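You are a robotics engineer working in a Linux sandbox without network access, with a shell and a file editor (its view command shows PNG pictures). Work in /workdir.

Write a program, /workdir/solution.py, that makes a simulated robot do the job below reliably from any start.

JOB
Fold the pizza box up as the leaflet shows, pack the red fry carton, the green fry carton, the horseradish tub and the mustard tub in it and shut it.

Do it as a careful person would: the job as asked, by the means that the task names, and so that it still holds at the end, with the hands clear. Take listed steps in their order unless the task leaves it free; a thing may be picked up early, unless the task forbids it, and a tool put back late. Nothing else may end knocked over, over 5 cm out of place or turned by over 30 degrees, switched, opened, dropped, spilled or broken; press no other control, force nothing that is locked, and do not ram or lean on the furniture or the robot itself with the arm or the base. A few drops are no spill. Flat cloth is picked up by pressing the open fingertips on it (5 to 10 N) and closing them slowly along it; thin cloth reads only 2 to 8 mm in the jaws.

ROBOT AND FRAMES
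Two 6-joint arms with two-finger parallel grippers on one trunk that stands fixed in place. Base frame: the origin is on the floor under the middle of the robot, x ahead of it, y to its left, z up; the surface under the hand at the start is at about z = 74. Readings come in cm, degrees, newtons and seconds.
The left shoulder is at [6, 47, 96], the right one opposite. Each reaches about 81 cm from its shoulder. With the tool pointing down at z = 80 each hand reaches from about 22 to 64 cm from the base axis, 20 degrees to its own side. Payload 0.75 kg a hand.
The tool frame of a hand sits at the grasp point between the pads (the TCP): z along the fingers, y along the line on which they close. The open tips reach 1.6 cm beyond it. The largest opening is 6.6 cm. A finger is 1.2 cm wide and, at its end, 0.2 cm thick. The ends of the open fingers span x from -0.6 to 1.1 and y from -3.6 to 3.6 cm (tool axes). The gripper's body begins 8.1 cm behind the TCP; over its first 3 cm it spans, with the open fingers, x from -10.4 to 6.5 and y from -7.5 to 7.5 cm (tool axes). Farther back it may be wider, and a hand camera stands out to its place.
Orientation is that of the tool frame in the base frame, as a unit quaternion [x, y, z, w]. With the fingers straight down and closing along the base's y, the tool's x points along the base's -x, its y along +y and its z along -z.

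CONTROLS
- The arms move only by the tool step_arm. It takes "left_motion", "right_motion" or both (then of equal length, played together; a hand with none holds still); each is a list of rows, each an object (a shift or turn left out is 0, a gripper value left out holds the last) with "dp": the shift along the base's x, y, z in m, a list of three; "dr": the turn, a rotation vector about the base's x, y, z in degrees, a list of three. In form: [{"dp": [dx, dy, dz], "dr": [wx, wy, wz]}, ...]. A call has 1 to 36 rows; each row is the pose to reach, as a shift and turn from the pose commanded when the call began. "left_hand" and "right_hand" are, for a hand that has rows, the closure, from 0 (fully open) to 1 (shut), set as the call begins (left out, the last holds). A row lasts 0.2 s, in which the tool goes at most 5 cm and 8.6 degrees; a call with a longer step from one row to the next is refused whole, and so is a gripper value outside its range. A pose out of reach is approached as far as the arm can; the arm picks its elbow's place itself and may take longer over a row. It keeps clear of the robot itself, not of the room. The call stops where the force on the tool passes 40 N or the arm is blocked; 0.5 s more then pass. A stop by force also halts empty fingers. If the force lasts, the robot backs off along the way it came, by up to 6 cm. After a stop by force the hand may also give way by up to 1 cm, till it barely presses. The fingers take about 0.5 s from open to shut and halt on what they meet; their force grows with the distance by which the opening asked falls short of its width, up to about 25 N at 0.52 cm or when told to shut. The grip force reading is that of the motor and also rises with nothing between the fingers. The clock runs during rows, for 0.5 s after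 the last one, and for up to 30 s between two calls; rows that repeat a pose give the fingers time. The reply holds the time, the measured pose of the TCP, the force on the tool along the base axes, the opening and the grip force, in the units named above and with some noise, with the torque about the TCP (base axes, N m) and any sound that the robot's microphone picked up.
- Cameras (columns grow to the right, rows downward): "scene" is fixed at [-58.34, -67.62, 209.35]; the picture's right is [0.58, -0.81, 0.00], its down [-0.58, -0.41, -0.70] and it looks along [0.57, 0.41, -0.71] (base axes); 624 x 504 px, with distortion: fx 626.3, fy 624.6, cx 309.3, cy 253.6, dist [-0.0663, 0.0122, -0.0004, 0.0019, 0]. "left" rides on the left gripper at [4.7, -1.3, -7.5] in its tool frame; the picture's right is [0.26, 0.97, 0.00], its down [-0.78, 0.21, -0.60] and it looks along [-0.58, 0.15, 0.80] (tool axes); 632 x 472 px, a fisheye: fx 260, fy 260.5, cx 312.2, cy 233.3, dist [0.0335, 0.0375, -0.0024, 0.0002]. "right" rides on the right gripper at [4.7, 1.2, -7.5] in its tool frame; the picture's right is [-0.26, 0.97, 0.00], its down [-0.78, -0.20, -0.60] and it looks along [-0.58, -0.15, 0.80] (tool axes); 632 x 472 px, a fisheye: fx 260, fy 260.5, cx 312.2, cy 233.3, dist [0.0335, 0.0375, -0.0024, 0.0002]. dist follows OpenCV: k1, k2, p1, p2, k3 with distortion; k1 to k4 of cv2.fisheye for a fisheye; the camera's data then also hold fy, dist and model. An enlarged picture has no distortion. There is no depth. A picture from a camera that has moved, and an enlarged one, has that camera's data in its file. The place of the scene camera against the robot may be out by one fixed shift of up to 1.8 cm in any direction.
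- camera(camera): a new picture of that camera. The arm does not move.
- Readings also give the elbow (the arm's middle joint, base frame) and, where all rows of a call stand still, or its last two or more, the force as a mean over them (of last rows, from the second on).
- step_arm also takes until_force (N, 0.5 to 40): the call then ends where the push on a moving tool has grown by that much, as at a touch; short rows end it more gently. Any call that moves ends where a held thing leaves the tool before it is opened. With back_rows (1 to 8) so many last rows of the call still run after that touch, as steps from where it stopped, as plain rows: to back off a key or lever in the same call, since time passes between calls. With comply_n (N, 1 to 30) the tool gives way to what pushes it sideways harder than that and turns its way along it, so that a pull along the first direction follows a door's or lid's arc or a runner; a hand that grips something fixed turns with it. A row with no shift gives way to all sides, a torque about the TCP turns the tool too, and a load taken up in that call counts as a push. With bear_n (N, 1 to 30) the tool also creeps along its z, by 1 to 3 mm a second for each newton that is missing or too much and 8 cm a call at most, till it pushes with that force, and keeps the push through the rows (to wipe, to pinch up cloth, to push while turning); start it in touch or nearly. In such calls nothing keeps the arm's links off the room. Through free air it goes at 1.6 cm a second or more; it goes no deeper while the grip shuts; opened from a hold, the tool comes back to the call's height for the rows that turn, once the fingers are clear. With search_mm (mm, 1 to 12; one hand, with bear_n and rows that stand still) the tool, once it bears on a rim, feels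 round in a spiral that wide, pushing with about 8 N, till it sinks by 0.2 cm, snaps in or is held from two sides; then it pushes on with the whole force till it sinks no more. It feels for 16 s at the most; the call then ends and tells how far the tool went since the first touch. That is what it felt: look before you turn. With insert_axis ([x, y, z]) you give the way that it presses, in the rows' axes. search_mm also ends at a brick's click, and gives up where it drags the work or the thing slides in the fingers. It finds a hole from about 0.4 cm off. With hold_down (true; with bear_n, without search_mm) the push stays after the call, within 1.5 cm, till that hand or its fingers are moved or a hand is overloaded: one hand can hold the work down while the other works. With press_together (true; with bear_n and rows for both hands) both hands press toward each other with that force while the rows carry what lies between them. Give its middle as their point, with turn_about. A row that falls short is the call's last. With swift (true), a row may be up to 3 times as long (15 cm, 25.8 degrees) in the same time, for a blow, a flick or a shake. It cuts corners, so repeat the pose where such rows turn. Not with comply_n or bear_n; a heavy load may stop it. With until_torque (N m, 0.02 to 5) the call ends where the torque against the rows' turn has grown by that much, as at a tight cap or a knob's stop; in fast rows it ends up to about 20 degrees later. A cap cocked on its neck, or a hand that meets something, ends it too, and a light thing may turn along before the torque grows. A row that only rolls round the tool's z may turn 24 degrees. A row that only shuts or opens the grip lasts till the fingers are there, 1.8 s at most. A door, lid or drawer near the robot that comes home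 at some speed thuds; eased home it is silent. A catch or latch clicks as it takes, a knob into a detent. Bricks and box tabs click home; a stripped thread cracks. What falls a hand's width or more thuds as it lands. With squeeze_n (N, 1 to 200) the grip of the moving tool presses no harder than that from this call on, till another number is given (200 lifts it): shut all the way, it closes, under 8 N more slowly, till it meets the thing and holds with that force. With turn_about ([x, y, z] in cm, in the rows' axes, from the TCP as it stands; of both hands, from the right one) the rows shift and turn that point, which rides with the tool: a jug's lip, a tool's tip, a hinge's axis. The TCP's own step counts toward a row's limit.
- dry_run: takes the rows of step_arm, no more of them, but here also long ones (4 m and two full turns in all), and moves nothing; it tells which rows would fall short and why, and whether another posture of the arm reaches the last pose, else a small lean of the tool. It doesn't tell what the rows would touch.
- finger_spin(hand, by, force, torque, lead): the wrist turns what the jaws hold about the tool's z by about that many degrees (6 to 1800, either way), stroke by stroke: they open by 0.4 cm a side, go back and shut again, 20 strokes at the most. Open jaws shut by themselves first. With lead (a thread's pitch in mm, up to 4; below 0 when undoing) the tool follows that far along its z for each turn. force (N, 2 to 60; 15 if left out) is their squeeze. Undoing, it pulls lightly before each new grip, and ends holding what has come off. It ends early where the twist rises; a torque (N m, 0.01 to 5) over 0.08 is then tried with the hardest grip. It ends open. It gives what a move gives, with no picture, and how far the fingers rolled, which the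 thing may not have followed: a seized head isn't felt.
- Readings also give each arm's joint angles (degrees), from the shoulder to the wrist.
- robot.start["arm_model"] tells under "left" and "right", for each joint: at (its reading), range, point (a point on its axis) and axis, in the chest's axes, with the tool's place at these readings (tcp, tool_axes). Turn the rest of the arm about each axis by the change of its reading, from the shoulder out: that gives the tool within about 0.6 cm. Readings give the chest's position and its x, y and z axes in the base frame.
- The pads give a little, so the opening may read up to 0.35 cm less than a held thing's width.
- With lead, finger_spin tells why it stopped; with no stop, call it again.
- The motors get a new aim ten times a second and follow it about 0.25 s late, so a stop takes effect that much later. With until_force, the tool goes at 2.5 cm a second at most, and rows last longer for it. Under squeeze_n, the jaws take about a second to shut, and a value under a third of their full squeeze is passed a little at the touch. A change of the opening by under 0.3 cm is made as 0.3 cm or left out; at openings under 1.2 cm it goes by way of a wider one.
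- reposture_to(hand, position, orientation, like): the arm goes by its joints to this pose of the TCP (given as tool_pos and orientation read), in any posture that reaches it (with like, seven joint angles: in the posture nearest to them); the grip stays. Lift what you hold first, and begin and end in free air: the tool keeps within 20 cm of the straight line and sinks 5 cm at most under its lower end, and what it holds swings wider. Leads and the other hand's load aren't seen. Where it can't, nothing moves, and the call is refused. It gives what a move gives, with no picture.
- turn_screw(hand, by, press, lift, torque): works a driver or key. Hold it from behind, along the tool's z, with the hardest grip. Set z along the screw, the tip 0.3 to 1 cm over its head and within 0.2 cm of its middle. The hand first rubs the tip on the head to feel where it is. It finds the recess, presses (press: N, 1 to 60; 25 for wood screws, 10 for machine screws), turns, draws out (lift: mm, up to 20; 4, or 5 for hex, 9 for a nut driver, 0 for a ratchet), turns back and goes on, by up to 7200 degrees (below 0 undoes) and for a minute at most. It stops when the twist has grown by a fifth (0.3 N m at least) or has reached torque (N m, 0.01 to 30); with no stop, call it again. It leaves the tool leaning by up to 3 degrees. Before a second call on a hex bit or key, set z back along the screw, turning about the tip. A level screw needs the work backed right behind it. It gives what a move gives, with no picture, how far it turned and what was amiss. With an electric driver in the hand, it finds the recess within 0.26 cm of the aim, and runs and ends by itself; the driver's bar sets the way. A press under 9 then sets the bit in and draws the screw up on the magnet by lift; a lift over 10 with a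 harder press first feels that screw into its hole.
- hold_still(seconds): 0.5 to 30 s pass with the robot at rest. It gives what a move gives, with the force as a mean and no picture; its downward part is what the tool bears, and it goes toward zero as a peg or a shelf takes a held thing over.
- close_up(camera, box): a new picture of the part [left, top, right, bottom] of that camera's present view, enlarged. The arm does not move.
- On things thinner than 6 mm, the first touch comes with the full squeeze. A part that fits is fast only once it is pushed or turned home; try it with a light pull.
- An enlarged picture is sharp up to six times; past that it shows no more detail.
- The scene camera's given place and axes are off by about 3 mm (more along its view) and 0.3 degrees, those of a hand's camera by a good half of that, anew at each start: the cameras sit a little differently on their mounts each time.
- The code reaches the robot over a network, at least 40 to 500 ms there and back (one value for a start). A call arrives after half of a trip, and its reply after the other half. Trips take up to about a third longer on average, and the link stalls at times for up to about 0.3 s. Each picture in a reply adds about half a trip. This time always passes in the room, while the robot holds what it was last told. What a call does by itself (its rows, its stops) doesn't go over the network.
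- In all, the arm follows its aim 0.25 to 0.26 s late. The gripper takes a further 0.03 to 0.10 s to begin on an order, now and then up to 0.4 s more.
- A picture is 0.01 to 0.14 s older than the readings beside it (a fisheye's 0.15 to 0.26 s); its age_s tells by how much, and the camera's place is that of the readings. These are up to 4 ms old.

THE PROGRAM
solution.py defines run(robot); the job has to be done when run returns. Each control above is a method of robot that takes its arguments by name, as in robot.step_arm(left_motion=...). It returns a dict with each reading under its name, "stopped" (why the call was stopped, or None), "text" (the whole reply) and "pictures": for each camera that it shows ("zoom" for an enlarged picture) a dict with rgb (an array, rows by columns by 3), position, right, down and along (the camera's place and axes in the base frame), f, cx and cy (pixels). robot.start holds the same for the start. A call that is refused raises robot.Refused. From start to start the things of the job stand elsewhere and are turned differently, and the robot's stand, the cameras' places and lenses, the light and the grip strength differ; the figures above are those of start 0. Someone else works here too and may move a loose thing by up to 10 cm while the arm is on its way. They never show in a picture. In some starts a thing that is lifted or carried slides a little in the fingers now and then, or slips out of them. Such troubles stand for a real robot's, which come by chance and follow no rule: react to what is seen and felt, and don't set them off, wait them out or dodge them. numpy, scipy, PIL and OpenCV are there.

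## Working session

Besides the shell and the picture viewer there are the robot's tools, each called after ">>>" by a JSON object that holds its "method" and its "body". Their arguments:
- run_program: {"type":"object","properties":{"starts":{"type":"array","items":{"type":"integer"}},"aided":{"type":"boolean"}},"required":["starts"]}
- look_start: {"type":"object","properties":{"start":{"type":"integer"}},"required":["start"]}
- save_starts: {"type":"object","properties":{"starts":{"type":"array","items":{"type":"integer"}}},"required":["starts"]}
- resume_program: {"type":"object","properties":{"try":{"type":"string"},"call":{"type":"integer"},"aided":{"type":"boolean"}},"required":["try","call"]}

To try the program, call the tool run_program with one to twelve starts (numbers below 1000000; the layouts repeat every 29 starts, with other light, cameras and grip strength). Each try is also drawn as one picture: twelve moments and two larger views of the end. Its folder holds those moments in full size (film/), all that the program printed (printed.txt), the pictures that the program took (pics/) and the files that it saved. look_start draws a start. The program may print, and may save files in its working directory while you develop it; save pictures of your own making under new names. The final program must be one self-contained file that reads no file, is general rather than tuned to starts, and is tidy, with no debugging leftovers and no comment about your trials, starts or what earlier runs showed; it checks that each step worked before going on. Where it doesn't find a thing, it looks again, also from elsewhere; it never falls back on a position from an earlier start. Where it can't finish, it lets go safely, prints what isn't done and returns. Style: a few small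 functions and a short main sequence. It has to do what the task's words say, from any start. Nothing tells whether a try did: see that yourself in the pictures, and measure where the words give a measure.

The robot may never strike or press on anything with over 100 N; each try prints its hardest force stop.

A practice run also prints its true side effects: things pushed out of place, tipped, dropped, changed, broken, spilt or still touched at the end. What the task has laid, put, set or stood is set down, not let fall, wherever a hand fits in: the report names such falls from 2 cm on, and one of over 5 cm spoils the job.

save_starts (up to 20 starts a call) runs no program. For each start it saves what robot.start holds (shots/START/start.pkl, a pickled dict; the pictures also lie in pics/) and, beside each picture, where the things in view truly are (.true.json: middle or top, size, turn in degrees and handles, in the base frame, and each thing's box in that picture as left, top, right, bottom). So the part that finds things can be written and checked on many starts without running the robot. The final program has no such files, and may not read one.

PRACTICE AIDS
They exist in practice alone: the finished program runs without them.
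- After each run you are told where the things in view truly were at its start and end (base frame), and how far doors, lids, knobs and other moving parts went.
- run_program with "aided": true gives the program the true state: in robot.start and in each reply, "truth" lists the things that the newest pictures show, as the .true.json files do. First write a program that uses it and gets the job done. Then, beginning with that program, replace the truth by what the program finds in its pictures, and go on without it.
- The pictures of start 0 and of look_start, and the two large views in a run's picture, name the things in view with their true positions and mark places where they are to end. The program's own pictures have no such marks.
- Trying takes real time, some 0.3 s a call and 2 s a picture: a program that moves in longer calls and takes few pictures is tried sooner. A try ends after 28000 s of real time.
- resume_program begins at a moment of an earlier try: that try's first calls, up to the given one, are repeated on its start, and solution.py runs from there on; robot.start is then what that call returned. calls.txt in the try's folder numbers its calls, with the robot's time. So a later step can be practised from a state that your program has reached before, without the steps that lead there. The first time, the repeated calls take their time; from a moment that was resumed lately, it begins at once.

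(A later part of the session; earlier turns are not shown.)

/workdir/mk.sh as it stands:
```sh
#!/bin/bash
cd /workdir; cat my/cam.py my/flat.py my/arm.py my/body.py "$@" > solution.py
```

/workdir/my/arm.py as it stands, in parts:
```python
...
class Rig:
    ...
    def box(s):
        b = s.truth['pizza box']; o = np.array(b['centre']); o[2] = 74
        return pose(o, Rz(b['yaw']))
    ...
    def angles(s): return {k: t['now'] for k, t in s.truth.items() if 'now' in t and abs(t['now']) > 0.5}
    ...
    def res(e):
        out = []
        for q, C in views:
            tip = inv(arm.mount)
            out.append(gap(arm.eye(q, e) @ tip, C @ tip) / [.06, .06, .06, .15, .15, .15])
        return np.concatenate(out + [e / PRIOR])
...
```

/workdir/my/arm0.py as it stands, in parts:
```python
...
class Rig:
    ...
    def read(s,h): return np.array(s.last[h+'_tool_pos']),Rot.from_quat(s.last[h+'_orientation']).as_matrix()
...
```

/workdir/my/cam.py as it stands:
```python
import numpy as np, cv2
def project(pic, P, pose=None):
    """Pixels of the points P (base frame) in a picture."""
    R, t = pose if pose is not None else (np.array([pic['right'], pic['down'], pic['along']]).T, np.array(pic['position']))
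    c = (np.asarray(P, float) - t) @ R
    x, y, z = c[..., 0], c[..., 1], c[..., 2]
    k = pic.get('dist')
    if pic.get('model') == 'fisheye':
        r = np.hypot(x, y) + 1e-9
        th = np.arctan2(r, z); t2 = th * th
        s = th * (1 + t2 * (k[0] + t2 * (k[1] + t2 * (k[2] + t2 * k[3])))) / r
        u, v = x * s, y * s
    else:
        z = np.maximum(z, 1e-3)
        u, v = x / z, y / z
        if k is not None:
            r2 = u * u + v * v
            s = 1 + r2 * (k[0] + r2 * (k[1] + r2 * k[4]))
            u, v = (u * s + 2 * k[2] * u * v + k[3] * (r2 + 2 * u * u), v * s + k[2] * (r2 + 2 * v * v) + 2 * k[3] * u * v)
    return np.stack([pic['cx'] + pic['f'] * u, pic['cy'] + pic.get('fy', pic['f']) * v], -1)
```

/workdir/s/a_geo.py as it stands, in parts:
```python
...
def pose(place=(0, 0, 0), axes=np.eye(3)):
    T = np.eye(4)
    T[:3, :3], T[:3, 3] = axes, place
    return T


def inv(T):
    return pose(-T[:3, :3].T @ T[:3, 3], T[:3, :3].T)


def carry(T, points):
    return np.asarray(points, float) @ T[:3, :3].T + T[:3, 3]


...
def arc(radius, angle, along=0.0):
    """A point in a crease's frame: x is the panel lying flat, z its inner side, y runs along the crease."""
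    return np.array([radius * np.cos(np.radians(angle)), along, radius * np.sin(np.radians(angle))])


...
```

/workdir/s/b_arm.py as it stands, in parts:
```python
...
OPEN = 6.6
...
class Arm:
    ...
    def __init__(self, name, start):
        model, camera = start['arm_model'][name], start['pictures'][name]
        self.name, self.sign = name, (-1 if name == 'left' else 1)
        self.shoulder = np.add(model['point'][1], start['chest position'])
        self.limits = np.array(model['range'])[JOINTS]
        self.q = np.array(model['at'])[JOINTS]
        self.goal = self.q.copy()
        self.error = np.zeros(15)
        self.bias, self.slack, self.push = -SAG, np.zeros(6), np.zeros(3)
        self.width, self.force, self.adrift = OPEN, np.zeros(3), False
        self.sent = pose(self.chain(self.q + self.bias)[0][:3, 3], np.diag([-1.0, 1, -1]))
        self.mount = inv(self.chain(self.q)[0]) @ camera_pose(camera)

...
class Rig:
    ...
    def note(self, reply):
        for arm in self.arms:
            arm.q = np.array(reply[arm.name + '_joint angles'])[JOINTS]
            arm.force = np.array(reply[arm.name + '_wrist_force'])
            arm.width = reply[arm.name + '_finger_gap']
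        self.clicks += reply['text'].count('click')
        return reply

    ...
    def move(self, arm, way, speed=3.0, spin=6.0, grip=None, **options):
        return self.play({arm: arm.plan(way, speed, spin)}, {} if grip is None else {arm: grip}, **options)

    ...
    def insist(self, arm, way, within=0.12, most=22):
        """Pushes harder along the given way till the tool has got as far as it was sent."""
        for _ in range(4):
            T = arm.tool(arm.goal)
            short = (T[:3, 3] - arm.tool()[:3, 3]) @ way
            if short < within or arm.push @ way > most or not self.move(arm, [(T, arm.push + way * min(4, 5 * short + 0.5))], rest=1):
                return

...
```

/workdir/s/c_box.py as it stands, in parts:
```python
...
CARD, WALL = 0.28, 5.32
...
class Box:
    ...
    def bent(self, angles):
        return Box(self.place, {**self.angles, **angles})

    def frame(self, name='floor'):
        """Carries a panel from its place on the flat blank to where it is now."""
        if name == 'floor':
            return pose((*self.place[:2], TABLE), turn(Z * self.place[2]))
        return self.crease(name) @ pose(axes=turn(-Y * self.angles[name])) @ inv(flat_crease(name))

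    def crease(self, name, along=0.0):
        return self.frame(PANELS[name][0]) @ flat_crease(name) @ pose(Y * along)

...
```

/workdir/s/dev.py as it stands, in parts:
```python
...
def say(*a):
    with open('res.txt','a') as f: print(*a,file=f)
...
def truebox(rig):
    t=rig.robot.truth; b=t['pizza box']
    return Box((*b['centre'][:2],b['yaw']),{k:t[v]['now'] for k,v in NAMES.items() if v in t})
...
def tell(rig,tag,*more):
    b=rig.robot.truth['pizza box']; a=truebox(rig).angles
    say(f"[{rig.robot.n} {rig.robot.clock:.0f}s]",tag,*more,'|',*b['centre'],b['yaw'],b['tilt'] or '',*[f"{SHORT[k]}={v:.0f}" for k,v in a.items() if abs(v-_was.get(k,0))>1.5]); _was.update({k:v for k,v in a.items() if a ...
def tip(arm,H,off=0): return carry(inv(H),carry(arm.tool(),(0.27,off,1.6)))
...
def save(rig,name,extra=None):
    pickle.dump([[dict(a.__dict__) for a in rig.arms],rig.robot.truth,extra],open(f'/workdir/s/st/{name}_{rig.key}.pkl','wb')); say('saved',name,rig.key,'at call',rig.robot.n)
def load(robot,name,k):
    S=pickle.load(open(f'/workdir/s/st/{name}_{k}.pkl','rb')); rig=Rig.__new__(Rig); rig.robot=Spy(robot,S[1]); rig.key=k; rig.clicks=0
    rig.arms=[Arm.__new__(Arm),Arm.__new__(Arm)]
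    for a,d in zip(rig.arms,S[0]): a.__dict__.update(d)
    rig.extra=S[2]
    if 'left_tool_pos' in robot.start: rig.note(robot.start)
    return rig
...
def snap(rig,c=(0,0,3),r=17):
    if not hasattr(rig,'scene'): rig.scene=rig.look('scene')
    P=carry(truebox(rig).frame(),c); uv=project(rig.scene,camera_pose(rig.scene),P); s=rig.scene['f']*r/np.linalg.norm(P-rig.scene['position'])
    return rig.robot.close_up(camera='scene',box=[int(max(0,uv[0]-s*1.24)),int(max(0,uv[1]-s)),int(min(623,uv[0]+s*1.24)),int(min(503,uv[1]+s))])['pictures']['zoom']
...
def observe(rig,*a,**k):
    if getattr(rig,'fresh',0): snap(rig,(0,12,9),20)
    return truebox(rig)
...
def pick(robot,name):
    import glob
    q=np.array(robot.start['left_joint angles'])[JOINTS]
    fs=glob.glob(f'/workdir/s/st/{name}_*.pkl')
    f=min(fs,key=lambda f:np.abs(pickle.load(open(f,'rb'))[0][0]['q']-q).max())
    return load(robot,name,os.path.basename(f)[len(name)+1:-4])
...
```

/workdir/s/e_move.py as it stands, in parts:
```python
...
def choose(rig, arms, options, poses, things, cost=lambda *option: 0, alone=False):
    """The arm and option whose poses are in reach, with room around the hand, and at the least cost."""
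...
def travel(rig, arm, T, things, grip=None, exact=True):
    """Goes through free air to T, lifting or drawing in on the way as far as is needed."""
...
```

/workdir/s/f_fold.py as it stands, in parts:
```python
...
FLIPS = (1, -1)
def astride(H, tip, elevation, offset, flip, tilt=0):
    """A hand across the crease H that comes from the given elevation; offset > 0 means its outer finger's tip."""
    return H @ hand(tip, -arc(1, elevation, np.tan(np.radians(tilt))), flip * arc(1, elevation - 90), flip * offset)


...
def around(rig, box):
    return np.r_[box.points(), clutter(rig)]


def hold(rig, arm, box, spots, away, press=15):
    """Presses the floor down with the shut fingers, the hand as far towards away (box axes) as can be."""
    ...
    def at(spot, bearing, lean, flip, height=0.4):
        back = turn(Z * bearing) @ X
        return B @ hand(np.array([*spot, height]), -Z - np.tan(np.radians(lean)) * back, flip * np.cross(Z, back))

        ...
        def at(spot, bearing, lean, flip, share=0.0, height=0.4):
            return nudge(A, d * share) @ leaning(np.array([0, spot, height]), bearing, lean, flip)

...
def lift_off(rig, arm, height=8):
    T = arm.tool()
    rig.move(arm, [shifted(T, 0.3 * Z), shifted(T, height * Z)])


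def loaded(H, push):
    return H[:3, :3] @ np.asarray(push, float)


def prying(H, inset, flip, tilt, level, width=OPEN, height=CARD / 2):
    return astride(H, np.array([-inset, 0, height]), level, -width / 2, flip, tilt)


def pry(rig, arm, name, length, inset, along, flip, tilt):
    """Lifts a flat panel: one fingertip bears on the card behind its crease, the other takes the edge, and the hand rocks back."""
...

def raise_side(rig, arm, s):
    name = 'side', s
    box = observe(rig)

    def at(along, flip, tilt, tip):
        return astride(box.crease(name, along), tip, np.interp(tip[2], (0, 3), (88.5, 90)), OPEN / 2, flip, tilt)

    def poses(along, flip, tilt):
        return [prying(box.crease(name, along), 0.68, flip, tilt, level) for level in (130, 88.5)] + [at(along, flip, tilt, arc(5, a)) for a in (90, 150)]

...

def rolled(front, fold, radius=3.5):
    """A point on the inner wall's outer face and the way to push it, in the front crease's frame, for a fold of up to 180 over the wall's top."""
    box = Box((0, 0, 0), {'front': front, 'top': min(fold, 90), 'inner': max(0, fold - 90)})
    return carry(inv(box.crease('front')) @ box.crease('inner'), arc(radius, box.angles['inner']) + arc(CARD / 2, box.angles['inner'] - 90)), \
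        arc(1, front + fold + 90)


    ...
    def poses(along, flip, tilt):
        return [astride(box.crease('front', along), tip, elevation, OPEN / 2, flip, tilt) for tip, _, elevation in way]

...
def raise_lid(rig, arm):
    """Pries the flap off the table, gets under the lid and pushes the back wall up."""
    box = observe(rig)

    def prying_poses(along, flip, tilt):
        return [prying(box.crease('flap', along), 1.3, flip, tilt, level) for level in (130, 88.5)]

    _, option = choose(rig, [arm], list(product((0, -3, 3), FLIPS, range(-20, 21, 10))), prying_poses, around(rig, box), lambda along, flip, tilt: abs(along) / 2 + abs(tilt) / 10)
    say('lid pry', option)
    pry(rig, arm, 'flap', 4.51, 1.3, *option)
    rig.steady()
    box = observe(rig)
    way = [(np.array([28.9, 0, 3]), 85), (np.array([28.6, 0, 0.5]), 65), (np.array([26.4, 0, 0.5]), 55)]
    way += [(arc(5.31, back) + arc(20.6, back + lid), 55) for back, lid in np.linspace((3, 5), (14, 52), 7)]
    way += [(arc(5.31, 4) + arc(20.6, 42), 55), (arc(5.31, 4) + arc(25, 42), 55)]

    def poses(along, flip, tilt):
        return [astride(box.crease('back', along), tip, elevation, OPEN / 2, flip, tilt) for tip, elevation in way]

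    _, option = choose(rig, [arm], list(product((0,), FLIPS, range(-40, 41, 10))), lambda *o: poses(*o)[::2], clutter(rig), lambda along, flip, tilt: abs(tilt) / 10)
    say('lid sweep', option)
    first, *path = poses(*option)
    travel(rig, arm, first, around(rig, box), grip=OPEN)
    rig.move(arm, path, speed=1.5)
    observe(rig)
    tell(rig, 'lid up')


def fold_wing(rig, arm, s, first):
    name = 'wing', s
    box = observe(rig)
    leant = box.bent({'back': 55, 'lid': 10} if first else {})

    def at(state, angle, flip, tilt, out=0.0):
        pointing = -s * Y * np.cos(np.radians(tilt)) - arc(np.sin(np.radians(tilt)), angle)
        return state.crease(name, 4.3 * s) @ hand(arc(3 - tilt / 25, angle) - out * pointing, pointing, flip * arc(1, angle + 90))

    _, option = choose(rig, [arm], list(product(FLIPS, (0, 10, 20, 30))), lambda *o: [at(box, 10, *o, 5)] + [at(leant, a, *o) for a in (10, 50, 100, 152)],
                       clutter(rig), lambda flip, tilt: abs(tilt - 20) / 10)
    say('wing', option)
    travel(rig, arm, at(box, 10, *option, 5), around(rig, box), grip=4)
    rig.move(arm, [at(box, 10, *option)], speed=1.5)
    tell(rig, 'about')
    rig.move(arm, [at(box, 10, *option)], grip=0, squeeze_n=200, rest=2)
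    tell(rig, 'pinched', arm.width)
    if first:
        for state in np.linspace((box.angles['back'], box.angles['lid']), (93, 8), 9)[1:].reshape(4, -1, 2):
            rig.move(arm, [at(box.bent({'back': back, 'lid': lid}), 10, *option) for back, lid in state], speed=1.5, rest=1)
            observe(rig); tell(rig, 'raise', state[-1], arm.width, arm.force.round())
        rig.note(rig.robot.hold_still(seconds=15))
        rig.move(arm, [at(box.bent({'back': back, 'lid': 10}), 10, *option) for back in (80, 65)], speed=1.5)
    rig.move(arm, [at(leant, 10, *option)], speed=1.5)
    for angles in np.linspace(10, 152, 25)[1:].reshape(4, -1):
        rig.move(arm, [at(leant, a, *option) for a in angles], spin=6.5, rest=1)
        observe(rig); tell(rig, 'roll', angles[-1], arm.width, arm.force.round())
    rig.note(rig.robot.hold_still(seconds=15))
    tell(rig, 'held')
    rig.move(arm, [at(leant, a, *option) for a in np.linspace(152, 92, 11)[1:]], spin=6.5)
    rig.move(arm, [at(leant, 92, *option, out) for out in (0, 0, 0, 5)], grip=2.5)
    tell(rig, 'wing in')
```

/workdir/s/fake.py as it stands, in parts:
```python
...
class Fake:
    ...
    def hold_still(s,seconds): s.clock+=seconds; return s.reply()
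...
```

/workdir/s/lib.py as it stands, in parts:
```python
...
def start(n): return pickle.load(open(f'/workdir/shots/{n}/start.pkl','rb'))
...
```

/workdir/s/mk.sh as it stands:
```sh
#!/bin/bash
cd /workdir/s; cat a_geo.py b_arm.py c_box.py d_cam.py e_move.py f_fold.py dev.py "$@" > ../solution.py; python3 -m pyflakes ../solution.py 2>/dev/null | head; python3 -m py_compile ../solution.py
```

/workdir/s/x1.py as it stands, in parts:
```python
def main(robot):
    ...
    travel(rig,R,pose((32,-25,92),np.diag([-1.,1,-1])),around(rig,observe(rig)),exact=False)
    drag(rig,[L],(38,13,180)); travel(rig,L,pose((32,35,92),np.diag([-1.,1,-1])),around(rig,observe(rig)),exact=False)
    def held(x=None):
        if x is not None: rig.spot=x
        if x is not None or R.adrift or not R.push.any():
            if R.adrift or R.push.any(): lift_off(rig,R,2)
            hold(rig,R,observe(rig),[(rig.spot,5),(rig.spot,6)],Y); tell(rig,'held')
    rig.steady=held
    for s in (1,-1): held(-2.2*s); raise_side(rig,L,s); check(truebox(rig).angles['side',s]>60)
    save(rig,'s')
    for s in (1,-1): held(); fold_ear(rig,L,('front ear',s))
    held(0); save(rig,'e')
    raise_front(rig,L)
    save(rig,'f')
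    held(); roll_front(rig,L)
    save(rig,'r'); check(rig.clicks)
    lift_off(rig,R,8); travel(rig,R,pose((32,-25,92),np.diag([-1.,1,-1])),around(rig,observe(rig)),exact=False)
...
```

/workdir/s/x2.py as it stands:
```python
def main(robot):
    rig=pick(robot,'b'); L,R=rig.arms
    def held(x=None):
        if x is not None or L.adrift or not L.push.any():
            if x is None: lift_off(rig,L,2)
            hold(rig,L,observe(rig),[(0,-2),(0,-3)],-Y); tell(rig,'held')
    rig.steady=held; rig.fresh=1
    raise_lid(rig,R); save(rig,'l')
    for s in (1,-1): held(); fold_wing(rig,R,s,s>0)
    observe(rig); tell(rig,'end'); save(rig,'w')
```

View /workdir/my/a.png

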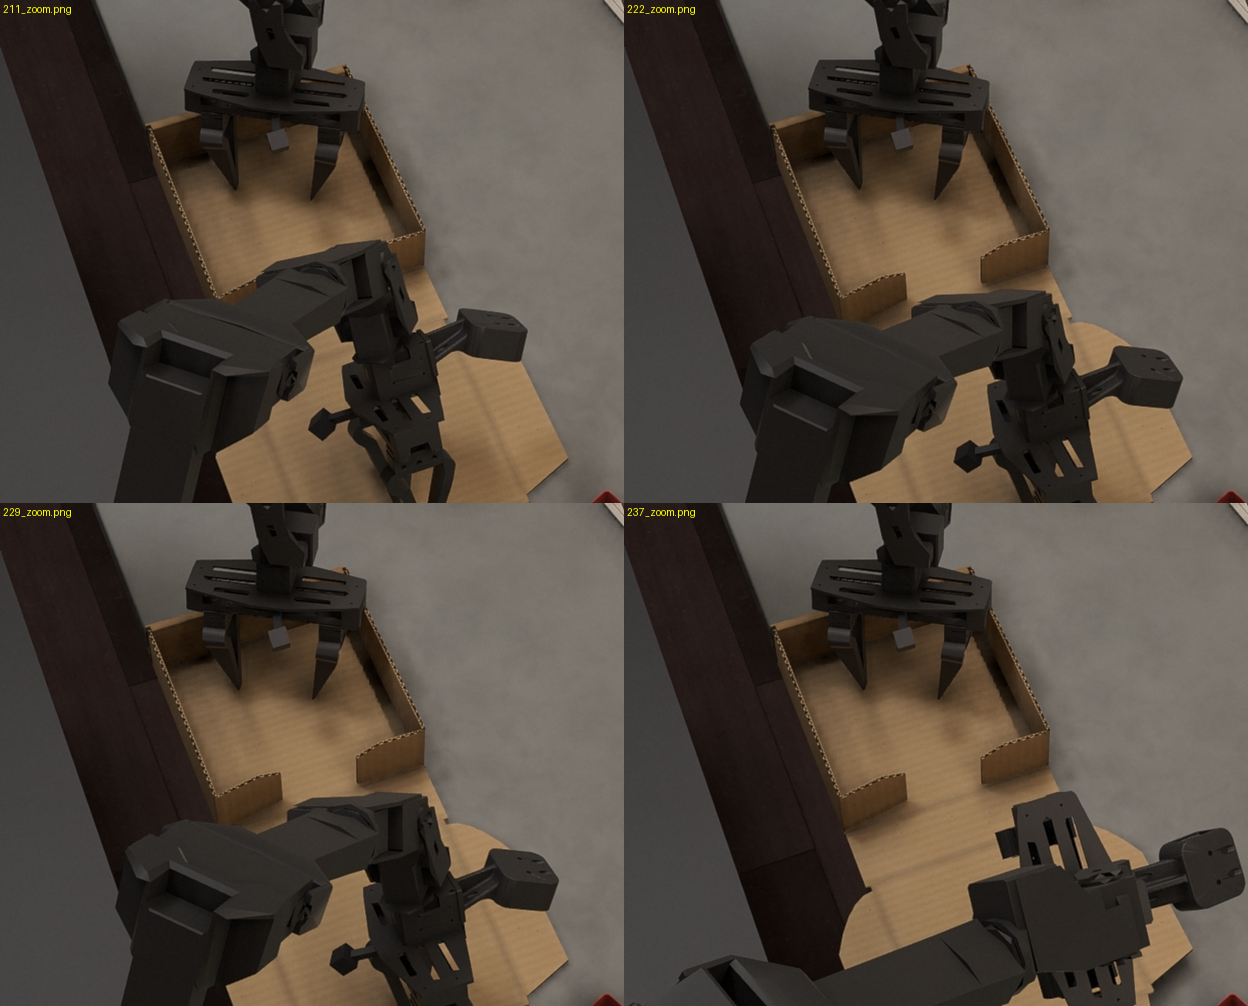

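```bash
cd /workdir/s; python3 - <<'E'
s=open('f_fold.py').read()
old=s[s.index("    way = [(np.array([28.9, 0, 3]), 85)"):s.index("    def poses(along, flip, tilt):\n        return [astride(box.crease('back', along)")]
new='''    way = [(np.array([28.9, 0, 3]), 85), (np.array([28.6, 0, 0.5]), 65), (np.array([26.2, 0, 0.5]), 50)]
    way += [(arc(5.31, back) + arc(20, back + lid), 50) for back, lid in np.linspace((3, 5), (14, 52), 7)]
    way += [(arc(5.31, 4) + arc(20, 42), 50), (arc(5.31, 4) + arc(25, 42), 50)]

'''
s=s.replace(old,new)
s=s.replace('''    rig.move(arm, path, speed=1.5)
    observe(rig)
    tell(rig, 'lid up')''','''    for part in (path[:2], path[2:4], path[4:6], path[6:9], path[9:]):
        rig.move(arm, part, speed=1.5)
        observe(rig)
        tell(rig, 'lid up', tip(arm, box.crease('back'), option[1] * 3.3), arm.force.round())''')
open('f_fold.py','w').write(s)
s=open('dev.py').read()
s=s.replace("snap(rig,(0,12,9),20)","snap(rig,(0,24,9),13)")
open('dev.py','w').write(s)
E
./mk.sh x2.py
```

```text
(no output)
```

>>> {"method": "resume_program", "body": {"try": "054_start10", "call": 161, "aided": true}}

```text
start 10: the program ran to its end; ended at 421 s after 28 calls; force stops 0; side effects: fry box is still touched; fry box inner is still touched; picture: runs/058_start10/film.png
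truly, at the start (base frame, cm): pizza box middle [39.8, 7.1, 74.1], turned 174.0 degrees; red fry carton middle [46.9, -33.6, 75.2], turned -67.0 degrees; pizza box inside top [39.8, 7.0, 74.3], turned 174.0 degrees; green fry carton middle [64.3, -25.5, 75.2], turned -145.0 degrees; horseradish tub middle [37.9, 39.4, 75.3], turned 161.0 degrees; mustard tub middle [61.9, 28.0, 75.3], turned 138.0 degrees; pizza box lid middle [37.2, -16.9, 74.1], turned to 0.0 degrees (shut 90.0, open 0.0); pizza box right lid wing middle [26.4, -16.0, 74.1], turned to 0.0 degrees (shut 90.0, open 0.0); pizza box back wall middle [38.4, -5.1, 74.1], turned to -0.0 degrees (shut 90.0, open 0.0); pizza box right back ear middle [26.7, -3.8, 74.1], turned to 0.0 degrees (shut 90.0, open 0.0); pizza box right front ear middle [29.4, 20.6, 74.1], turned to -0.0 degrees (shut 90.0, open 0.0); pizza box lid flap middle [35.9, -28.1, 74.1], turned to 0.0 degrees (shut 90.0, open 0.0); pizza box right side middle [28.0, 8.4, 74.1], turned to -0.0 degrees (shut 90.0, open 0.0); pizza box left lid wing middle [47.8, -18.4, 74.1], turned to 0.0 degrees (shut 90.0, open 0.0); pizza box front wall middle [41.1, 19.4, 74.1], turned to -0.0 degrees (shut 90.0, open 0.0); pizza box wall top middle [41.5, 22.3, 74.1], turned to -0.0 degrees (shut 90.0, open 0.0)
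truly, at the end (base frame, cm): pizza box middle [36.9, 6.6, 74.1], turned -180.0 degrees; red fry carton middle [46.9, -33.6, 75.2], turned -67.0 degrees; pizza box inside top [36.9, 6.4, 74.3], turned -180.0 degrees; green fry carton middle [64.3, -25.5, 75.2], turned -145.0 degrees; horseradish tub middle [37.9, 39.4, 75.3], turned 161.0 degrees; mustard tub middle [61.9, 28.0, 75.3], turned 138.0 degrees; pizza box inner wall middle [36.8, 15.5, 76.9], turned to 97.9 degrees (shut 90.0, open 0.0); pizza box front wall middle [36.8, 16.2, 76.8], turned to 89.6 degrees (shut 90.0, open 0.0); pizza box wall top middle [36.8, 15.9, 79.5], turned to 81.2 degrees (shut 90.0, open 0.0); pizza box right front ear middle [30.6, 15.9, 76.8], turned to 89.6 degrees (shut 90.0, open 0.0); pizza box left side middle [46.1, 6.6, 76.8], turned to 88.9 degrees (shut 90.0, open 0.0); pizza box right side middle [27.7, 6.5, 76.8], turned to 90.7 degrees (shut 90.0, open 0.0); pizza box right back ear middle [30.7, -2.3, 76.8], turned to 100.2 degrees (shut 90.0, open 0.0); pizza box left back ear middle [43.2, -2.7, 76.9], turned to 90.6 degrees (shut 90.0, open 0.0); pizza box back wall middle [36.9, -5.8, 74.4], turned to 6.5 degrees (shut 90.0, open 0.0); pizza box lid flap middle [37.0, -28.5, 77.5], turned to 23.5 degrees (shut 90.0, open 0.0)
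truly, parts that move: pizza box lid turns from 90 (shut) to 0 (open) degrees: 0 at the start, -0.1 to 15.8 on the way, 15.8 at the end; pizza box right lid wing turns from 90 (shut) to 0 (open) degrees: 0 at the start, 0 to 0 on the way, 0 at the end; pizza box back wall turns from 90 (shut) to 0 (open) degrees: -0 at the start, -0 to 6.5 on the way, 6.5 at the end; pizza box right back ear turns from 90 (shut) to 0 (open) degrees: 0 at the start, 0 to 100.2 on the way, 100.2 at the end; pizza box right front ear turns from 90 (shut) to 0 (open) degrees: -0 at the start, -0 to 89.6 on the way, 89.6 at the end; pizza box lid flap turns from 90 (shut) to 0 (open) degrees: 0 at the start, 0 to 52.3 on the way, 23.5 at the end; pizza box right side turns from 90 (shut) to 0 (open) degrees: -0 at the start, -0 to 90.7 on the way, 90.7 at the end; pizza box left lid wing turns from 90 (shut) to 0 (open) degrees: 0 at the start, 0 to 0 on the way, 0 at the end
```

```bash
cd /workdir; d=$(ls -d runs/* | tail -1); echo $d; cut -c1-200 $d/res.txt
```

```text
runs/058_start10
lid pry (0, -1, 0)
[8 397s] taken 5.71 | 36.8 6.5 74.1 -180.0  front=90 top=81 inner=98 S+=91 FE+=90 BE+=100 S-=89 FE-=90 BE-=91
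[9 399s] rocked 5.54 [ -8. -17.  29.] | 36.8 6.5 74.1 -180.0  flap=26
[10 402s] rocked 5.18 [ -7. -16.  26.] | 36.9 6.5 74.1 -180.0  flap=52
[12 406s] let go | 36.9 6.6 74.1 -180.0  flap=23
lid sweep (0, -1, 0)
[19 411s] lid up [26.35  0.17  0.74] [ 1. -1.  3.] | 36.9 6.6 74.1 -180.0  flap=26
[21 413s] lid up [24.35  0.02  6.64] [ 0. -1. -7.] | 36.9 6.6 74.1 -180.0  lid=7
[23 415s] lid up [21.44 -0.09 12.9 ] [ 1. -2. -5.] | 36.9 6.6 74.1 -180.0  lid=15
[25 418s] lid up [13.69 -0.01 19.71] [-6. -6. -1.] | 36.9 6.6 74.1 -180.0 
[27 420s] lid up [23.89 -0.11 17.18] [-0.  1. -4.] | 36.9 6.6 74.1 -180.0  back=6 flap=24
saved l 40_7 at call 27
ERROR Failed('no posture reaches the work') [('main', 841), ('fold_wing', 717), ('choose', 377)]
```

```bash
cd /workdir/s; python3 - <<'E'
import pickle
S=pickle.load(open('/workdir/shots/10/start.pkl','rb')) if __import__('os').path.exists('/workdir/shots/10/start.pkl') else None
print(S['arm_model']['right']['range'])
s=open('f_fold.py').read()
old=s[s.index("    way = [(np.array([28.9, 0, 3]), 85)"):s.index("    def poses(along, flip, tilt):\n        return [astride(box.crease('back', along)")]
new='''    way = [(np.array([28.9, 0, 3]), 85), (np.array([28.6, 0, 0.5]), 65), (np.array([26.0, 0, 0.5]), 50)]
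    way += [(arc(25.7, angle), 50) for angle in np.linspace(5, 104, 12)]
    way += [(arc(25.7, angle), 50) for angle in (90, 75, 60)] + [(arc(30, 55), 50)]

'''
s=s.replace(old,new)
s=s.replace("for part in (path[:2], path[2:4], path[4:6], path[6:9], path[9:]):\n        rig.move(arm, part, speed=1.5)","for part in (path[:2], path[2:5], path[5:8], path[8:11], path[11:14], path[14:]):\n        rig.move(arm, part, speed=1.5, rest=30 * (part[-1] is path[13]))")
s=s.replace("leant = box.bent({'back': 55, 'lid': 10} if first else {})","leant = box")
a=s.index("    if first:\n"); b=s.index("    rig.move(arm, [at(leant, 10, *option)], speed=1.5)")
s=s[:a]+s[b:]
open('f_fold.py','w').write(s)
s=open('dev.py').read()
s=s.replace("snap(rig,(0,24,9),13)","snap(rig,carry(inv(truebox(rig).frame())@truebox(rig).frame('lid'),(0,22,0)),13)")
open('dev.py','w').write(s)
E
./mk.sh x2.py; cat > /workdir/s/last.sh <<'E'
#!/bin/bash
cd /workdir; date; d=$(ls -d runs/* | tail -1); echo $d; cut -c1-${1:-200} $d/res.txt
E
chmod +x last.sh
```

```text
[[-175.0, 175.0], [-104.0, 70.0], [0.0, 0.0], [2.0, 178.0], [-175.0, 175.0], [-105.0, 126.0], [-175.0, 175.0]]
```

>>> {"method": "resume_program", "body": {"try": "054_start10", "call": 161, "aided": true}}

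```text
start 10: the program ran to its end; ended at 510 s after 67 calls; force stops 0; side effects: fry box is still touched; picture: runs/059_start10/film.png
truly, at the start (base frame, cm): pizza box middle [39.8, 7.1, 74.1], turned 174.0 degrees; red fry carton middle [46.9, -33.6, 75.2], turned -67.0 degrees; pizza box inside top [39.8, 7.0, 74.3], turned 174.0 degrees; green fry carton middle [64.3, -25.5, 75.2], turned -145.0 degrees; horseradish tub middle [37.9, 39.4, 75.3], turned 161.0 degrees; mustard tub middle [61.9, 28.0, 75.3], turned 138.0 degrees; pizza box lid middle [37.2, -16.9, 74.1], turned to 0.0 degrees (shut 90.0, open 0.0); pizza box right lid wing middle [26.4, -16.0, 74.1], turned to 0.0 degrees (shut 90.0, open 0.0); pizza box back wall middle [38.4, -5.1, 74.1], turned to -0.0 degrees (shut 90.0, open 0.0); pizza box right back ear middle [26.7, -3.8, 74.1], turned to 0.0 degrees (shut 90.0, open 0.0); pizza box right front ear middle [29.4, 20.6, 74.1], turned to -0.0 degrees (shut 90.0, open 0.0); pizza box lid flap middle [35.9, -28.1, 74.1], turned to 0.0 degrees (shut 90.0, open 0.0); pizza box right side middle [28.0, 8.4, 74.1], turned to -0.0 degrees (shut 90.0, open 0.0); pizza box left lid wing middle [47.8, -18.4, 74.1], turned to 0.0 degrees (shut 90.0, open 0.0); pizza box front wall middle [41.1, 19.4, 74.1], turned to -0.0 degrees (shut 90.0, open 0.0); pizza box wall top middle [41.5, 22.3, 74.1], turned to -0.0 degrees (shut 90.0, open 0.0)
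truly, at the end (base frame, cm): pizza box middle [36.9, 6.6, 74.1], turned 179.0 degrees; red fry carton middle [46.9, -33.6, 75.2], turned -67.0 degrees; pizza box inside top [36.9, 6.4, 74.3], turned 179.0 degrees; green fry carton middle [64.3, -25.5, 75.2], turned -145.0 degrees; horseradish tub middle [37.9, 39.4, 75.3], turned 161.0 degrees; mustard tub middle [61.9, 28.0, 75.3], turned 138.0 degrees; pizza box inner wall middle [37.0, 15.6, 76.9], turned to 97.8 degrees (shut 90.0, open 0.0); pizza box front wall middle [37.0, 16.3, 76.8], turned to 89.5 degrees (shut 90.0, open 0.0); pizza box wall top middle [37.0, 15.9, 79.5], turned to 81.3 degrees (shut 90.0, open 0.0); pizza box left front ear middle [43.3, 15.8, 76.9], turned to 89.6 degrees (shut 90.0, open 0.0); pizza box right front ear middle [30.8, 16.0, 76.8], turned to 89.6 degrees (shut 90.0, open 0.0); pizza box left side middle [46.1, 6.5, 76.8], turned to 88.8 degrees (shut 90.0, open 0.0); pizza box right side middle [27.8, 6.7, 76.8], turned to 90.7 degrees (shut 90.0, open 0.0); pizza box left lid wing middle [45.7, -15.8, 82.3], turned to 79.0 degrees (shut 90.0, open 0.0); pizza box lid flap middle [36.4, -26.7, 84.3], turned to 2.5 degrees (shut 90.0, open 0.0); pizza box right back ear middle [30.5, -2.1, 76.8], turned to 100.1 degrees (shut 90.0, open 0.0)
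truly, parts that move: pizza box lid turns from 90 (shut) to 0 (open) degrees: 0 at the start, -22.6 to 14.2 on the way, -18 at the end; pizza box right lid wing turns from 90 (shut) to 0 (open) degrees: 0 at the start, 0 to 0.2 on the way, 0.2 at the end; pizza box back wall turns from 90 (shut) to 0 (open) degrees: -0 at the start, -0 to 90.5 on the way, 33.2 at the end; pizza box right back ear turns from 90 (shut) to 0 (open) degrees: 0 at the start, 0 to 100.2 on the way, 100.1 at the end; pizza box right front ear turns from 90 (shut) to 0 (open) degrees: -0 at the start, -0 to 89.6 on the way, 89.6 at the end; pizza box lid flap turns from 90 (shut) to 0 (open) degrees: 0 at the start, -21.6 to 52.6 on the way, 2.5 at the end; pizza box right side turns from 90 (shut) to 0 (open) degrees: -0 at the start, -0 to 90.7 on the way, 90.7 at the end; pizza box left lid wing turns from 90 (shut) to 0 (open) degrees: 0 at the start, 0 to 132.8 on the way, 79 at the end
```

```bash
/workdir/s/last.sh
```

```text
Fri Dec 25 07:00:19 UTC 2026
runs/059_start10
lid pry (0, -1, 0)
[8 397s] taken 5.71 | 36.8 6.5 74.1 -180.0  front=90 top=81 inner=98 S+=91 FE+=90 BE+=100 S-=89 FE-=90 BE-=91
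[9 400s] rocked 5.52 [ -9. -17.  31.] | 36.8 6.5 74.1 -180.0  flap=26
[10 402s] rocked 5.15 [ -7. -16.  26.] | 36.9 6.5 74.1 -180.0  flap=53
[12 406s] let go | 36.9 6.6 74.1 -180.0  flap=23
lid sweep (0, -1, 0)
[18 411s] lid up [26.16  0.13  0.71] [-2.  1.  3.] | 36.9 6.6 74.1 -180.0  flap=28
[20 413s] lid up [23.71 -0.06 10.24] [ 2. -1. -6.] | 36.9 6.6 74.1 -180.0  lid=11
[22 416s] lid up [16.71 -0.14 19.76] [-1. -1. -4.] | 36.9 6.6 74.1 -180.0  lid=14
[24 418s] lid up [ 6.12 -0.15 25.04] [-6. -7. -2.] | 36.9 6.6 74.1 -180.0  back=63
[27 428s] lid up [-5.99  0.06 25.16] [-4. -8. -1.] | 36.9 6.6 74.1 -180.0  back=90
[29 432s] lid up [17.39 -0.1  24.56] [7. 5. 0.] | 36.9 6.6 74.1 -180.0  back=33 flap=24
saved l 40_7 at call 29
wing (1, 0)
[35 440s] about | 36.9 6.6 74.1 -180.0  lid=-1
[36 441s] pinched 0.0 | 36.9 6.6 74.1 -180.0 
[39 444s] roll 45.5 0.0 [-2. -4.  1.] | 36.9 6.6 74.1 -180.0 
[41 446s] roll 81.0 0.0 [-4. -3.  1.] | 36.9 6.6 74.1 -180.0 
[43 448s] roll 116.5 0.0 [-6. -3. -0.] | 36.9 6.6 74.1 -180.0 
[45 450s] roll 152.0 0.0 [-4. -0.  1.] | 36.9 6.6 74.1 -180.0 
[46 466s] held | 36.9 6.6 74.1 -180.0 
[48 471s] wing in | 36.9 6.6 74.1 -180.0 
wing (-1, 20)
[53 478s] about | 36.9 6.6 74.1 -180.0 
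[54 480s] pinched 0.2 | 36.9 6.6 74.1 -180.0  W-=8
[57 482s] roll 45.5 0.2 [12.  4. -3.] | 36.9 6.6 74.1 -180.0  W-=43
[59 485s] roll 81.0 0.2 [11.  3. -5.] | 36.9 6.6 74.1 -180.0  W-=79
[61 487s] roll 116.5 0.2 [10.  3. -4.] | 36.8 6.5 74.1 180.0  lid=-3 flap=-7 W-=115
[63 489s] roll 152.0 0.53 [ 3.  4. -2.] | 36.8 6.4 74.3 180.0 1 lid=-22 flap=-22 W-=133
[64 505s] held | 36.7 6.4 74.2 179.0 1
[66 509s] wing in | 36.9 6.6 74.1 179.0  lid=-18 flap=2 W-=79
[67 509s] end | 36.9 6.6 74.1 179.0 
saved w 40_7 at call 67
```

```bash
cd /workdir/s; python3 - <<'E'
s=open('f_fold.py').read()
a=s.index("def raise_side"); b=s.index("def rolled")
s=s[:a]+'''def raise_panel(rig, arm, name, length, alongs, top):
    box = observe(rig)
    inset = min(1.3, 6 - length)

    def at(along, flip, tilt, tip):
        return astride(box.crease(name, along), tip, np.interp(tip[2], (0, 3), (88.5, 90)), OPEN / 2, flip, tilt)

    def poses(along, flip, tilt):
        return [prying(box.crease(name, along), inset, flip, tilt, level) for level in (130, 88.5)] + [at(along, flip, tilt, arc(length, a)) for a in (90, top)]

    _, option = choose(rig, [arm], list(product(alongs, FLIPS, range(-25, 26, 5))), poses, around(rig, box),
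                       lambda along, flip, tilt: abs(tilt) / 5 + abs(along - alongs[0]) / 2)
    say('panel', name, option)
    if box.angles[name] < 12:
        pry(rig, arm, name, length, inset, *option)
    rig.steady()
    box = observe(rig)
    H = box.crease(name)

    def pushing(angle):
        tip = arc(length, angle) - (0.06, 0, 1.3 - angle / 200) if angle < 90 else arc(length - 0.8, angle) + arc(CARD / 2, angle - 90)
        across = np.interp(angle, (20, 90, 130), (2, 4, 6))
        inward = 1 + across * np.tan(np.radians(60 - angle)) if angle < 60 else 0
        return at(*option, tip), loaded(H, arc(across, angle + 90) - arc(inward, angle))

    travel(rig, arm, at(*option, np.array([length + 0.4, 0, 2.8])), around(rig, box), grip=OPEN)
    rig.move(arm, [at(*option, np.array([length + 0.3, 0, 0.4]))], speed=1)
    tell(rig, 'beside')
    rig.move(arm, [pushing(angle) for angle in np.linspace(19, top, 20)], speed=1, rest=1)
    tell(rig, 'top', arm.force.round())
    rig.insist(arm, -Z)
    tell(rig, 'top', arm.force.round(), arm.push)
    rig.note(rig.robot.hold_still(seconds=15))
    tell(rig, 'top', arm.force.round())
    rig.move(arm, [at(*option, arc(length - 0.7, angle)) for angle in np.linspace(top - 20, 75, 5)] + [at(*option, np.array([1.5, 0, 7]))], speed=1.5)
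    observe(rig)
    tell(rig, 'panel up')


'''+s[b:]
open('f_fold.py','w').write(s)
s=open('x1.py').read()
s=s.replace("raise_side(rig,L,s)","raise_panel(rig,L,('side',s),WALL,(-3*s,-5*s,-7*s),150)")
open('x1.py','w').write(s)
E
cat > x2.py <<'E'
def main(robot):
    rig=pick(robot,'b'); L,R=rig.arms
    def held(x=None):
        if x is not None or L.adrift or not L.push.any():
            lift_off(rig,L,2)
            hold(rig,L,observe(rig),[(0,18),(0,16),(0,14)],-Y); tell(rig,'held')
    rig.steady=held; rig.fresh=1
    travel(rig,R,pose((32,-30,92),np.diag([-1.,1,-1])),around(rig,observe(rig)),exact=False)
    held(0)
    for s in (1,-1): held(); raise_panel(rig,R,('wing',s),4.52,(3*s,4*s,5*s),155)
    save(rig,'w')
    held(); raise_panel(rig,R,'flap',4.51,(0,2,-2),168)
    observe(rig); tell(rig,'end'); save(rig,'p')
E
./mk.sh x2.py
```

```text
(no output)
```

>>> {"method": "resume_program", "body": {"try": "054_start10", "call": 161, "aided": true}}

```text
start 10: the program ran to its end; ended at 565 s after 108 calls; force stops 0; side effects: fry box back is still touched; fry box left dust is still touched; fry box left back ear is still touched; picture: runs/060_start10/film.png
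truly, at the start (base frame, cm): pizza box middle [39.8, 7.1, 74.1], turned 174.0 degrees; red fry carton middle [46.9, -33.6, 75.2], turned -67.0 degrees; pizza box inside top [39.8, 7.0, 74.3], turned 174.0 degrees; green fry carton middle [64.3, -25.5, 75.2], turned -145.0 degrees; horseradish tub middle [37.9, 39.4, 75.3], turned 161.0 degrees; mustard tub middle [61.9, 28.0, 75.3], turned 138.0 degrees; pizza box lid middle [37.2, -16.9, 74.1], turned to 0.0 degrees (shut 90.0, open 0.0); pizza box right lid wing middle [26.4, -16.0, 74.1], turned to 0.0 degrees (shut 90.0, open 0.0); pizza box back wall middle [38.4, -5.1, 74.1], turned to -0.0 degrees (shut 90.0, open 0.0); pizza box right back ear middle [26.7, -3.8, 74.1], turned to 0.0 degrees (shut 90.0, open 0.0); pizza box right front ear middle [29.4, 20.6, 74.1], turned to -0.0 degrees (shut 90.0, open 0.0); pizza box lid flap middle [35.9, -28.1, 74.1], turned to 0.0 degrees (shut 90.0, open 0.0); pizza box right side middle [28.0, 8.4, 74.1], turned to -0.0 degrees (shut 90.0, open 0.0); pizza box left lid wing middle [47.8, -18.4, 74.1], turned to 0.0 degrees (shut 90.0, open 0.0); pizza box front wall middle [41.1, 19.4, 74.1], turned to -0.0 degrees (shut 90.0, open 0.0); pizza box wall top middle [41.5, 22.3, 74.1], turned to -0.0 degrees (shut 90.0, open 0.0)
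truly, at the end (base frame, cm): pizza box middle [39.5, 4.3, 74.1], turned 160.0 degrees; red fry carton middle [46.9, -33.6, 75.2], turned -67.0 degrees; pizza box inside top [39.5, 4.2, 74.3], turned 160.0 degrees; green fry carton middle [64.3, -25.5, 75.2], turned -145.0 degrees; horseradish tub middle [37.9, 39.4, 75.3], turned 161.0 degrees; mustard tub middle [61.9, 28.0, 75.3], turned 138.0 degrees; pizza box back wall middle [35.3, -7.2, 74.1], turned to -0.0 degrees (shut 90.0, open 0.0); pizza box left lid wing middle [41.3, -22.3, 74.5], turned to 8.6 degrees (shut 90.0, open 0.0); pizza box right back ear middle [30.7, -1.8, 76.8], turned to 100.1 degrees (shut 90.0, open 0.0); pizza box left back ear middle [43.0, -5.4, 76.9], turned to 116.7 degrees (shut 90.0, open 0.0); pizza box lid middle [31.3, -18.3, 74.1], turned to 0.0 degrees (shut 90.0, open 0.0); pizza box lid flap middle [27.4, -29.0, 74.2], turned to 0.3 degrees (shut 90.0, open 0.0); pizza box right lid wing middle [22.8, -15.6, 76.2], turned to 85.0 degrees (shut 90.0, open 0.0); pizza box right side middle [30.9, 7.5, 76.8], turned to 90.7 degrees (shut 90.0, open 0.0); pizza box left side middle [48.2, 1.2, 76.8], turned to 88.9 degrees (shut 90.0, open 0.0); pizza box inner wall middle [42.6, 12.8, 76.9], turned to 97.9 degrees (shut 90.0, open 0.0)
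truly, parts that move: pizza box lid turns from 90 (shut) to 0 (open) degrees: 0 at the start, -0.1 to 0.9 on the way, 0 at the end; pizza box right lid wing turns from 90 (shut) to 0 (open) degrees: 0 at the start, 0 to 142.7 on the way, 85 at the end; pizza box back wall turns from 90 (shut) to 0 (open) degrees: -0 at the start, -0.1 to 0.1 on the way, -0 at the end; pizza box right back ear turns from 90 (shut) to 0 (open) degrees: 0 at the start, 0 to 107.8 on the way, 100.1 at the end; pizza box right front ear turns from 90 (shut) to 0 (open) degrees: -0 at the start, -0 to -0 on the way, -0 at the end; pizza box lid flap turns from 90 (shut) to 0 (open) degrees: 0 at the start, 0 to 0.4 on the way, 0.3 at the end; pizza box right side turns from 90 (shut) to 0 (open) degrees: -0 at the start, -0 to 90.7 on the way, 90.7 at the end; pizza box left lid wing turns from 90 (shut) to 0 (open) degrees: 0 at the start, 0 to 27.3 on the way, 8.6 at the end
```

```bash
/workdir/s/last.sh
```

```text
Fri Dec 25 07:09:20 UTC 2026
runs/060_start10
hold ((0, 14), 270, 25, 1)
[9 398s] held | 36.8 6.6 74.1 -180.0  front=90 top=81 inner=98 S+=91 FE+=90 BE+=107 S-=89 FE-=90 BE-=102
panel ('wing', 1) (3, -1, 0)
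TEXT right hand out of reach, approached as far as the arm can: row 5 (row 5: the arm would meet the robot's body; short by 0.5 cm and 1.0 degrees)
[16 409s] taken 5.29 | 36.8 6.6 74.1 -179.0 
[17 412s] rocked 3.3 [-6. -4.  2.] | 36.8 6.6 74.1 -179.0 
[17 412s] rocked 3.3 [-6. -4.  2.] | 36.8 6.6 74.1 -179.0 
[18 414s] let go | 36.7 6.7 74.1 -179.0  BE-=100
TEXT right hand out of reach, approached as far as the arm can: row 7 (row 7: the arm would meet the robot's body; short by 0.3 cm and 0.0 degrees)
[26 423s] taken 5.24 | 36.7 6.7 74.1 -179.0 
[27 426s] rocked 5.1 [-16. -11.  23.] | 36.7 6.7 74.2 -179.0  W+=25
[28 428s] rocked 4.82 [-18. -12.  19.] | 36.7 6.7 74.2 -179.0  W+=49
[30 432s] let go | 36.5 7.1 74.1 -176.0  W+=22 BE-=92
[37 438s] beside | 36.5 7.1 74.1 -176.0 
[38 443s] top [-6. -5.  8.] | 35.7 7.5 74.1 -171.0  W+=140 BE-=91
[40 445s] top [-4. -1.  7.] [ 2.53  0.17 -8.78] | 35.7 7.5 74.1 -171.0  W+=141
[41 460s] top [-1.  0.  6.] | 35.7 7.5 74.1 -171.0 
[43 463s] panel up | 35.7 7.5 74.1 -171.0  W+=85
panel ('wing', -1) (-3, 1, -15)
[51 474s] taken 5.85 | 35.7 7.4 74.1 -171.0 
[52 477s] rocked 4.0 [ 5. -0. 14.] | 35.8 7.3 74.1 -172.0  W-=5
TEXT right hand out of reach, approached as far as the arm can: row 7 (row 7: the arm can't take that pose from this posture; short by 0.9 cm and 4.0 degrees)
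[53 479s] rocked 3.19 [10. -2.  8.] | 35.8 7.3 74.1 -172.0 
[54 481s] let go | 35.9 7.3 74.1 -173.0 
[61 491s] taken 4.28 | 36.1 7.1 74.1 -175.0 
[62 494s] rocked 3.44 [15.  1. -3.] | 36.4 6.8 74.1 -178.0  W-=24 BE-=95
[62 494s] rocked 3.44 [15.  1. -3.] | 36.4 6.8 74.1 -178.0 
[63 496s] let go | 36.4 6.8 74.1 -178.0  W-=6
[71 507s] taken 3.89 | 36.7 6.5 74.1 180.0  BE+=106 W-=7 BE-=100
[72 510s] rocked 3.47 [16. -2. -5.] | 37.0 6.2 74.2 177.0  W-=25 BE-=106
[72 510s] rocked 3.47 [16. -2. -5.] | 37.0 6.2 74.2 177.0 
[73 512s] let go | 37.0 6.2 74.2 177.0  W-=6
[80 522s] taken 4.54 | 37.3 6.0 74.2 175.0  BE+=104 BE-=110
[81 524s] rocked 3.44 [15. -1. -2.] | 37.7 5.7 74.2 172.0  BE+=102 W-=26 BE-=112
[81 524s] rocked 3.44 [15. -1. -2.] | 37.7 5.7 74.2 172.0 
[82 526s] let go | 37.7 5.7 74.1 172.0  W-=7
[89 536s] taken 4.87 | 38.0 5.5 74.2 170.0 
[90 539s] rocked 3.5 [14. -3. -4.] | 38.4 5.1 74.2 167.0  W-=27 BE-=114
[90 539s] rocked 3.5 [14. -3. -4.] | 38.4 5.1 74.2 167.0 
[91 541s] let go | 38.4 5.1 74.1 167.0  W-=8
[99 551s] taken 4.73 | 38.8 4.9 74.1 165.0 
[100 554s] rocked 3.5 [13. -4.  2.] | 39.2 4.6 74.1 162.0  W-=27 BE-=116
[100 554s] rocked 3.5 [13. -4.  2.] | 39.2 4.6 74.1 162.0 
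[101 556s] let go | 39.2 4.6 74.1 162.0  W-=9
[108 565s] taken 4.79 | 39.5 4.4 74.1 160.0 
ERROR Failed('the right arm cannot reach [ 39. -25.  76.]') [('main', 838), ('raise_panel', 540), ('pry', 513), ('move', 215), ('plan', 152)]
```

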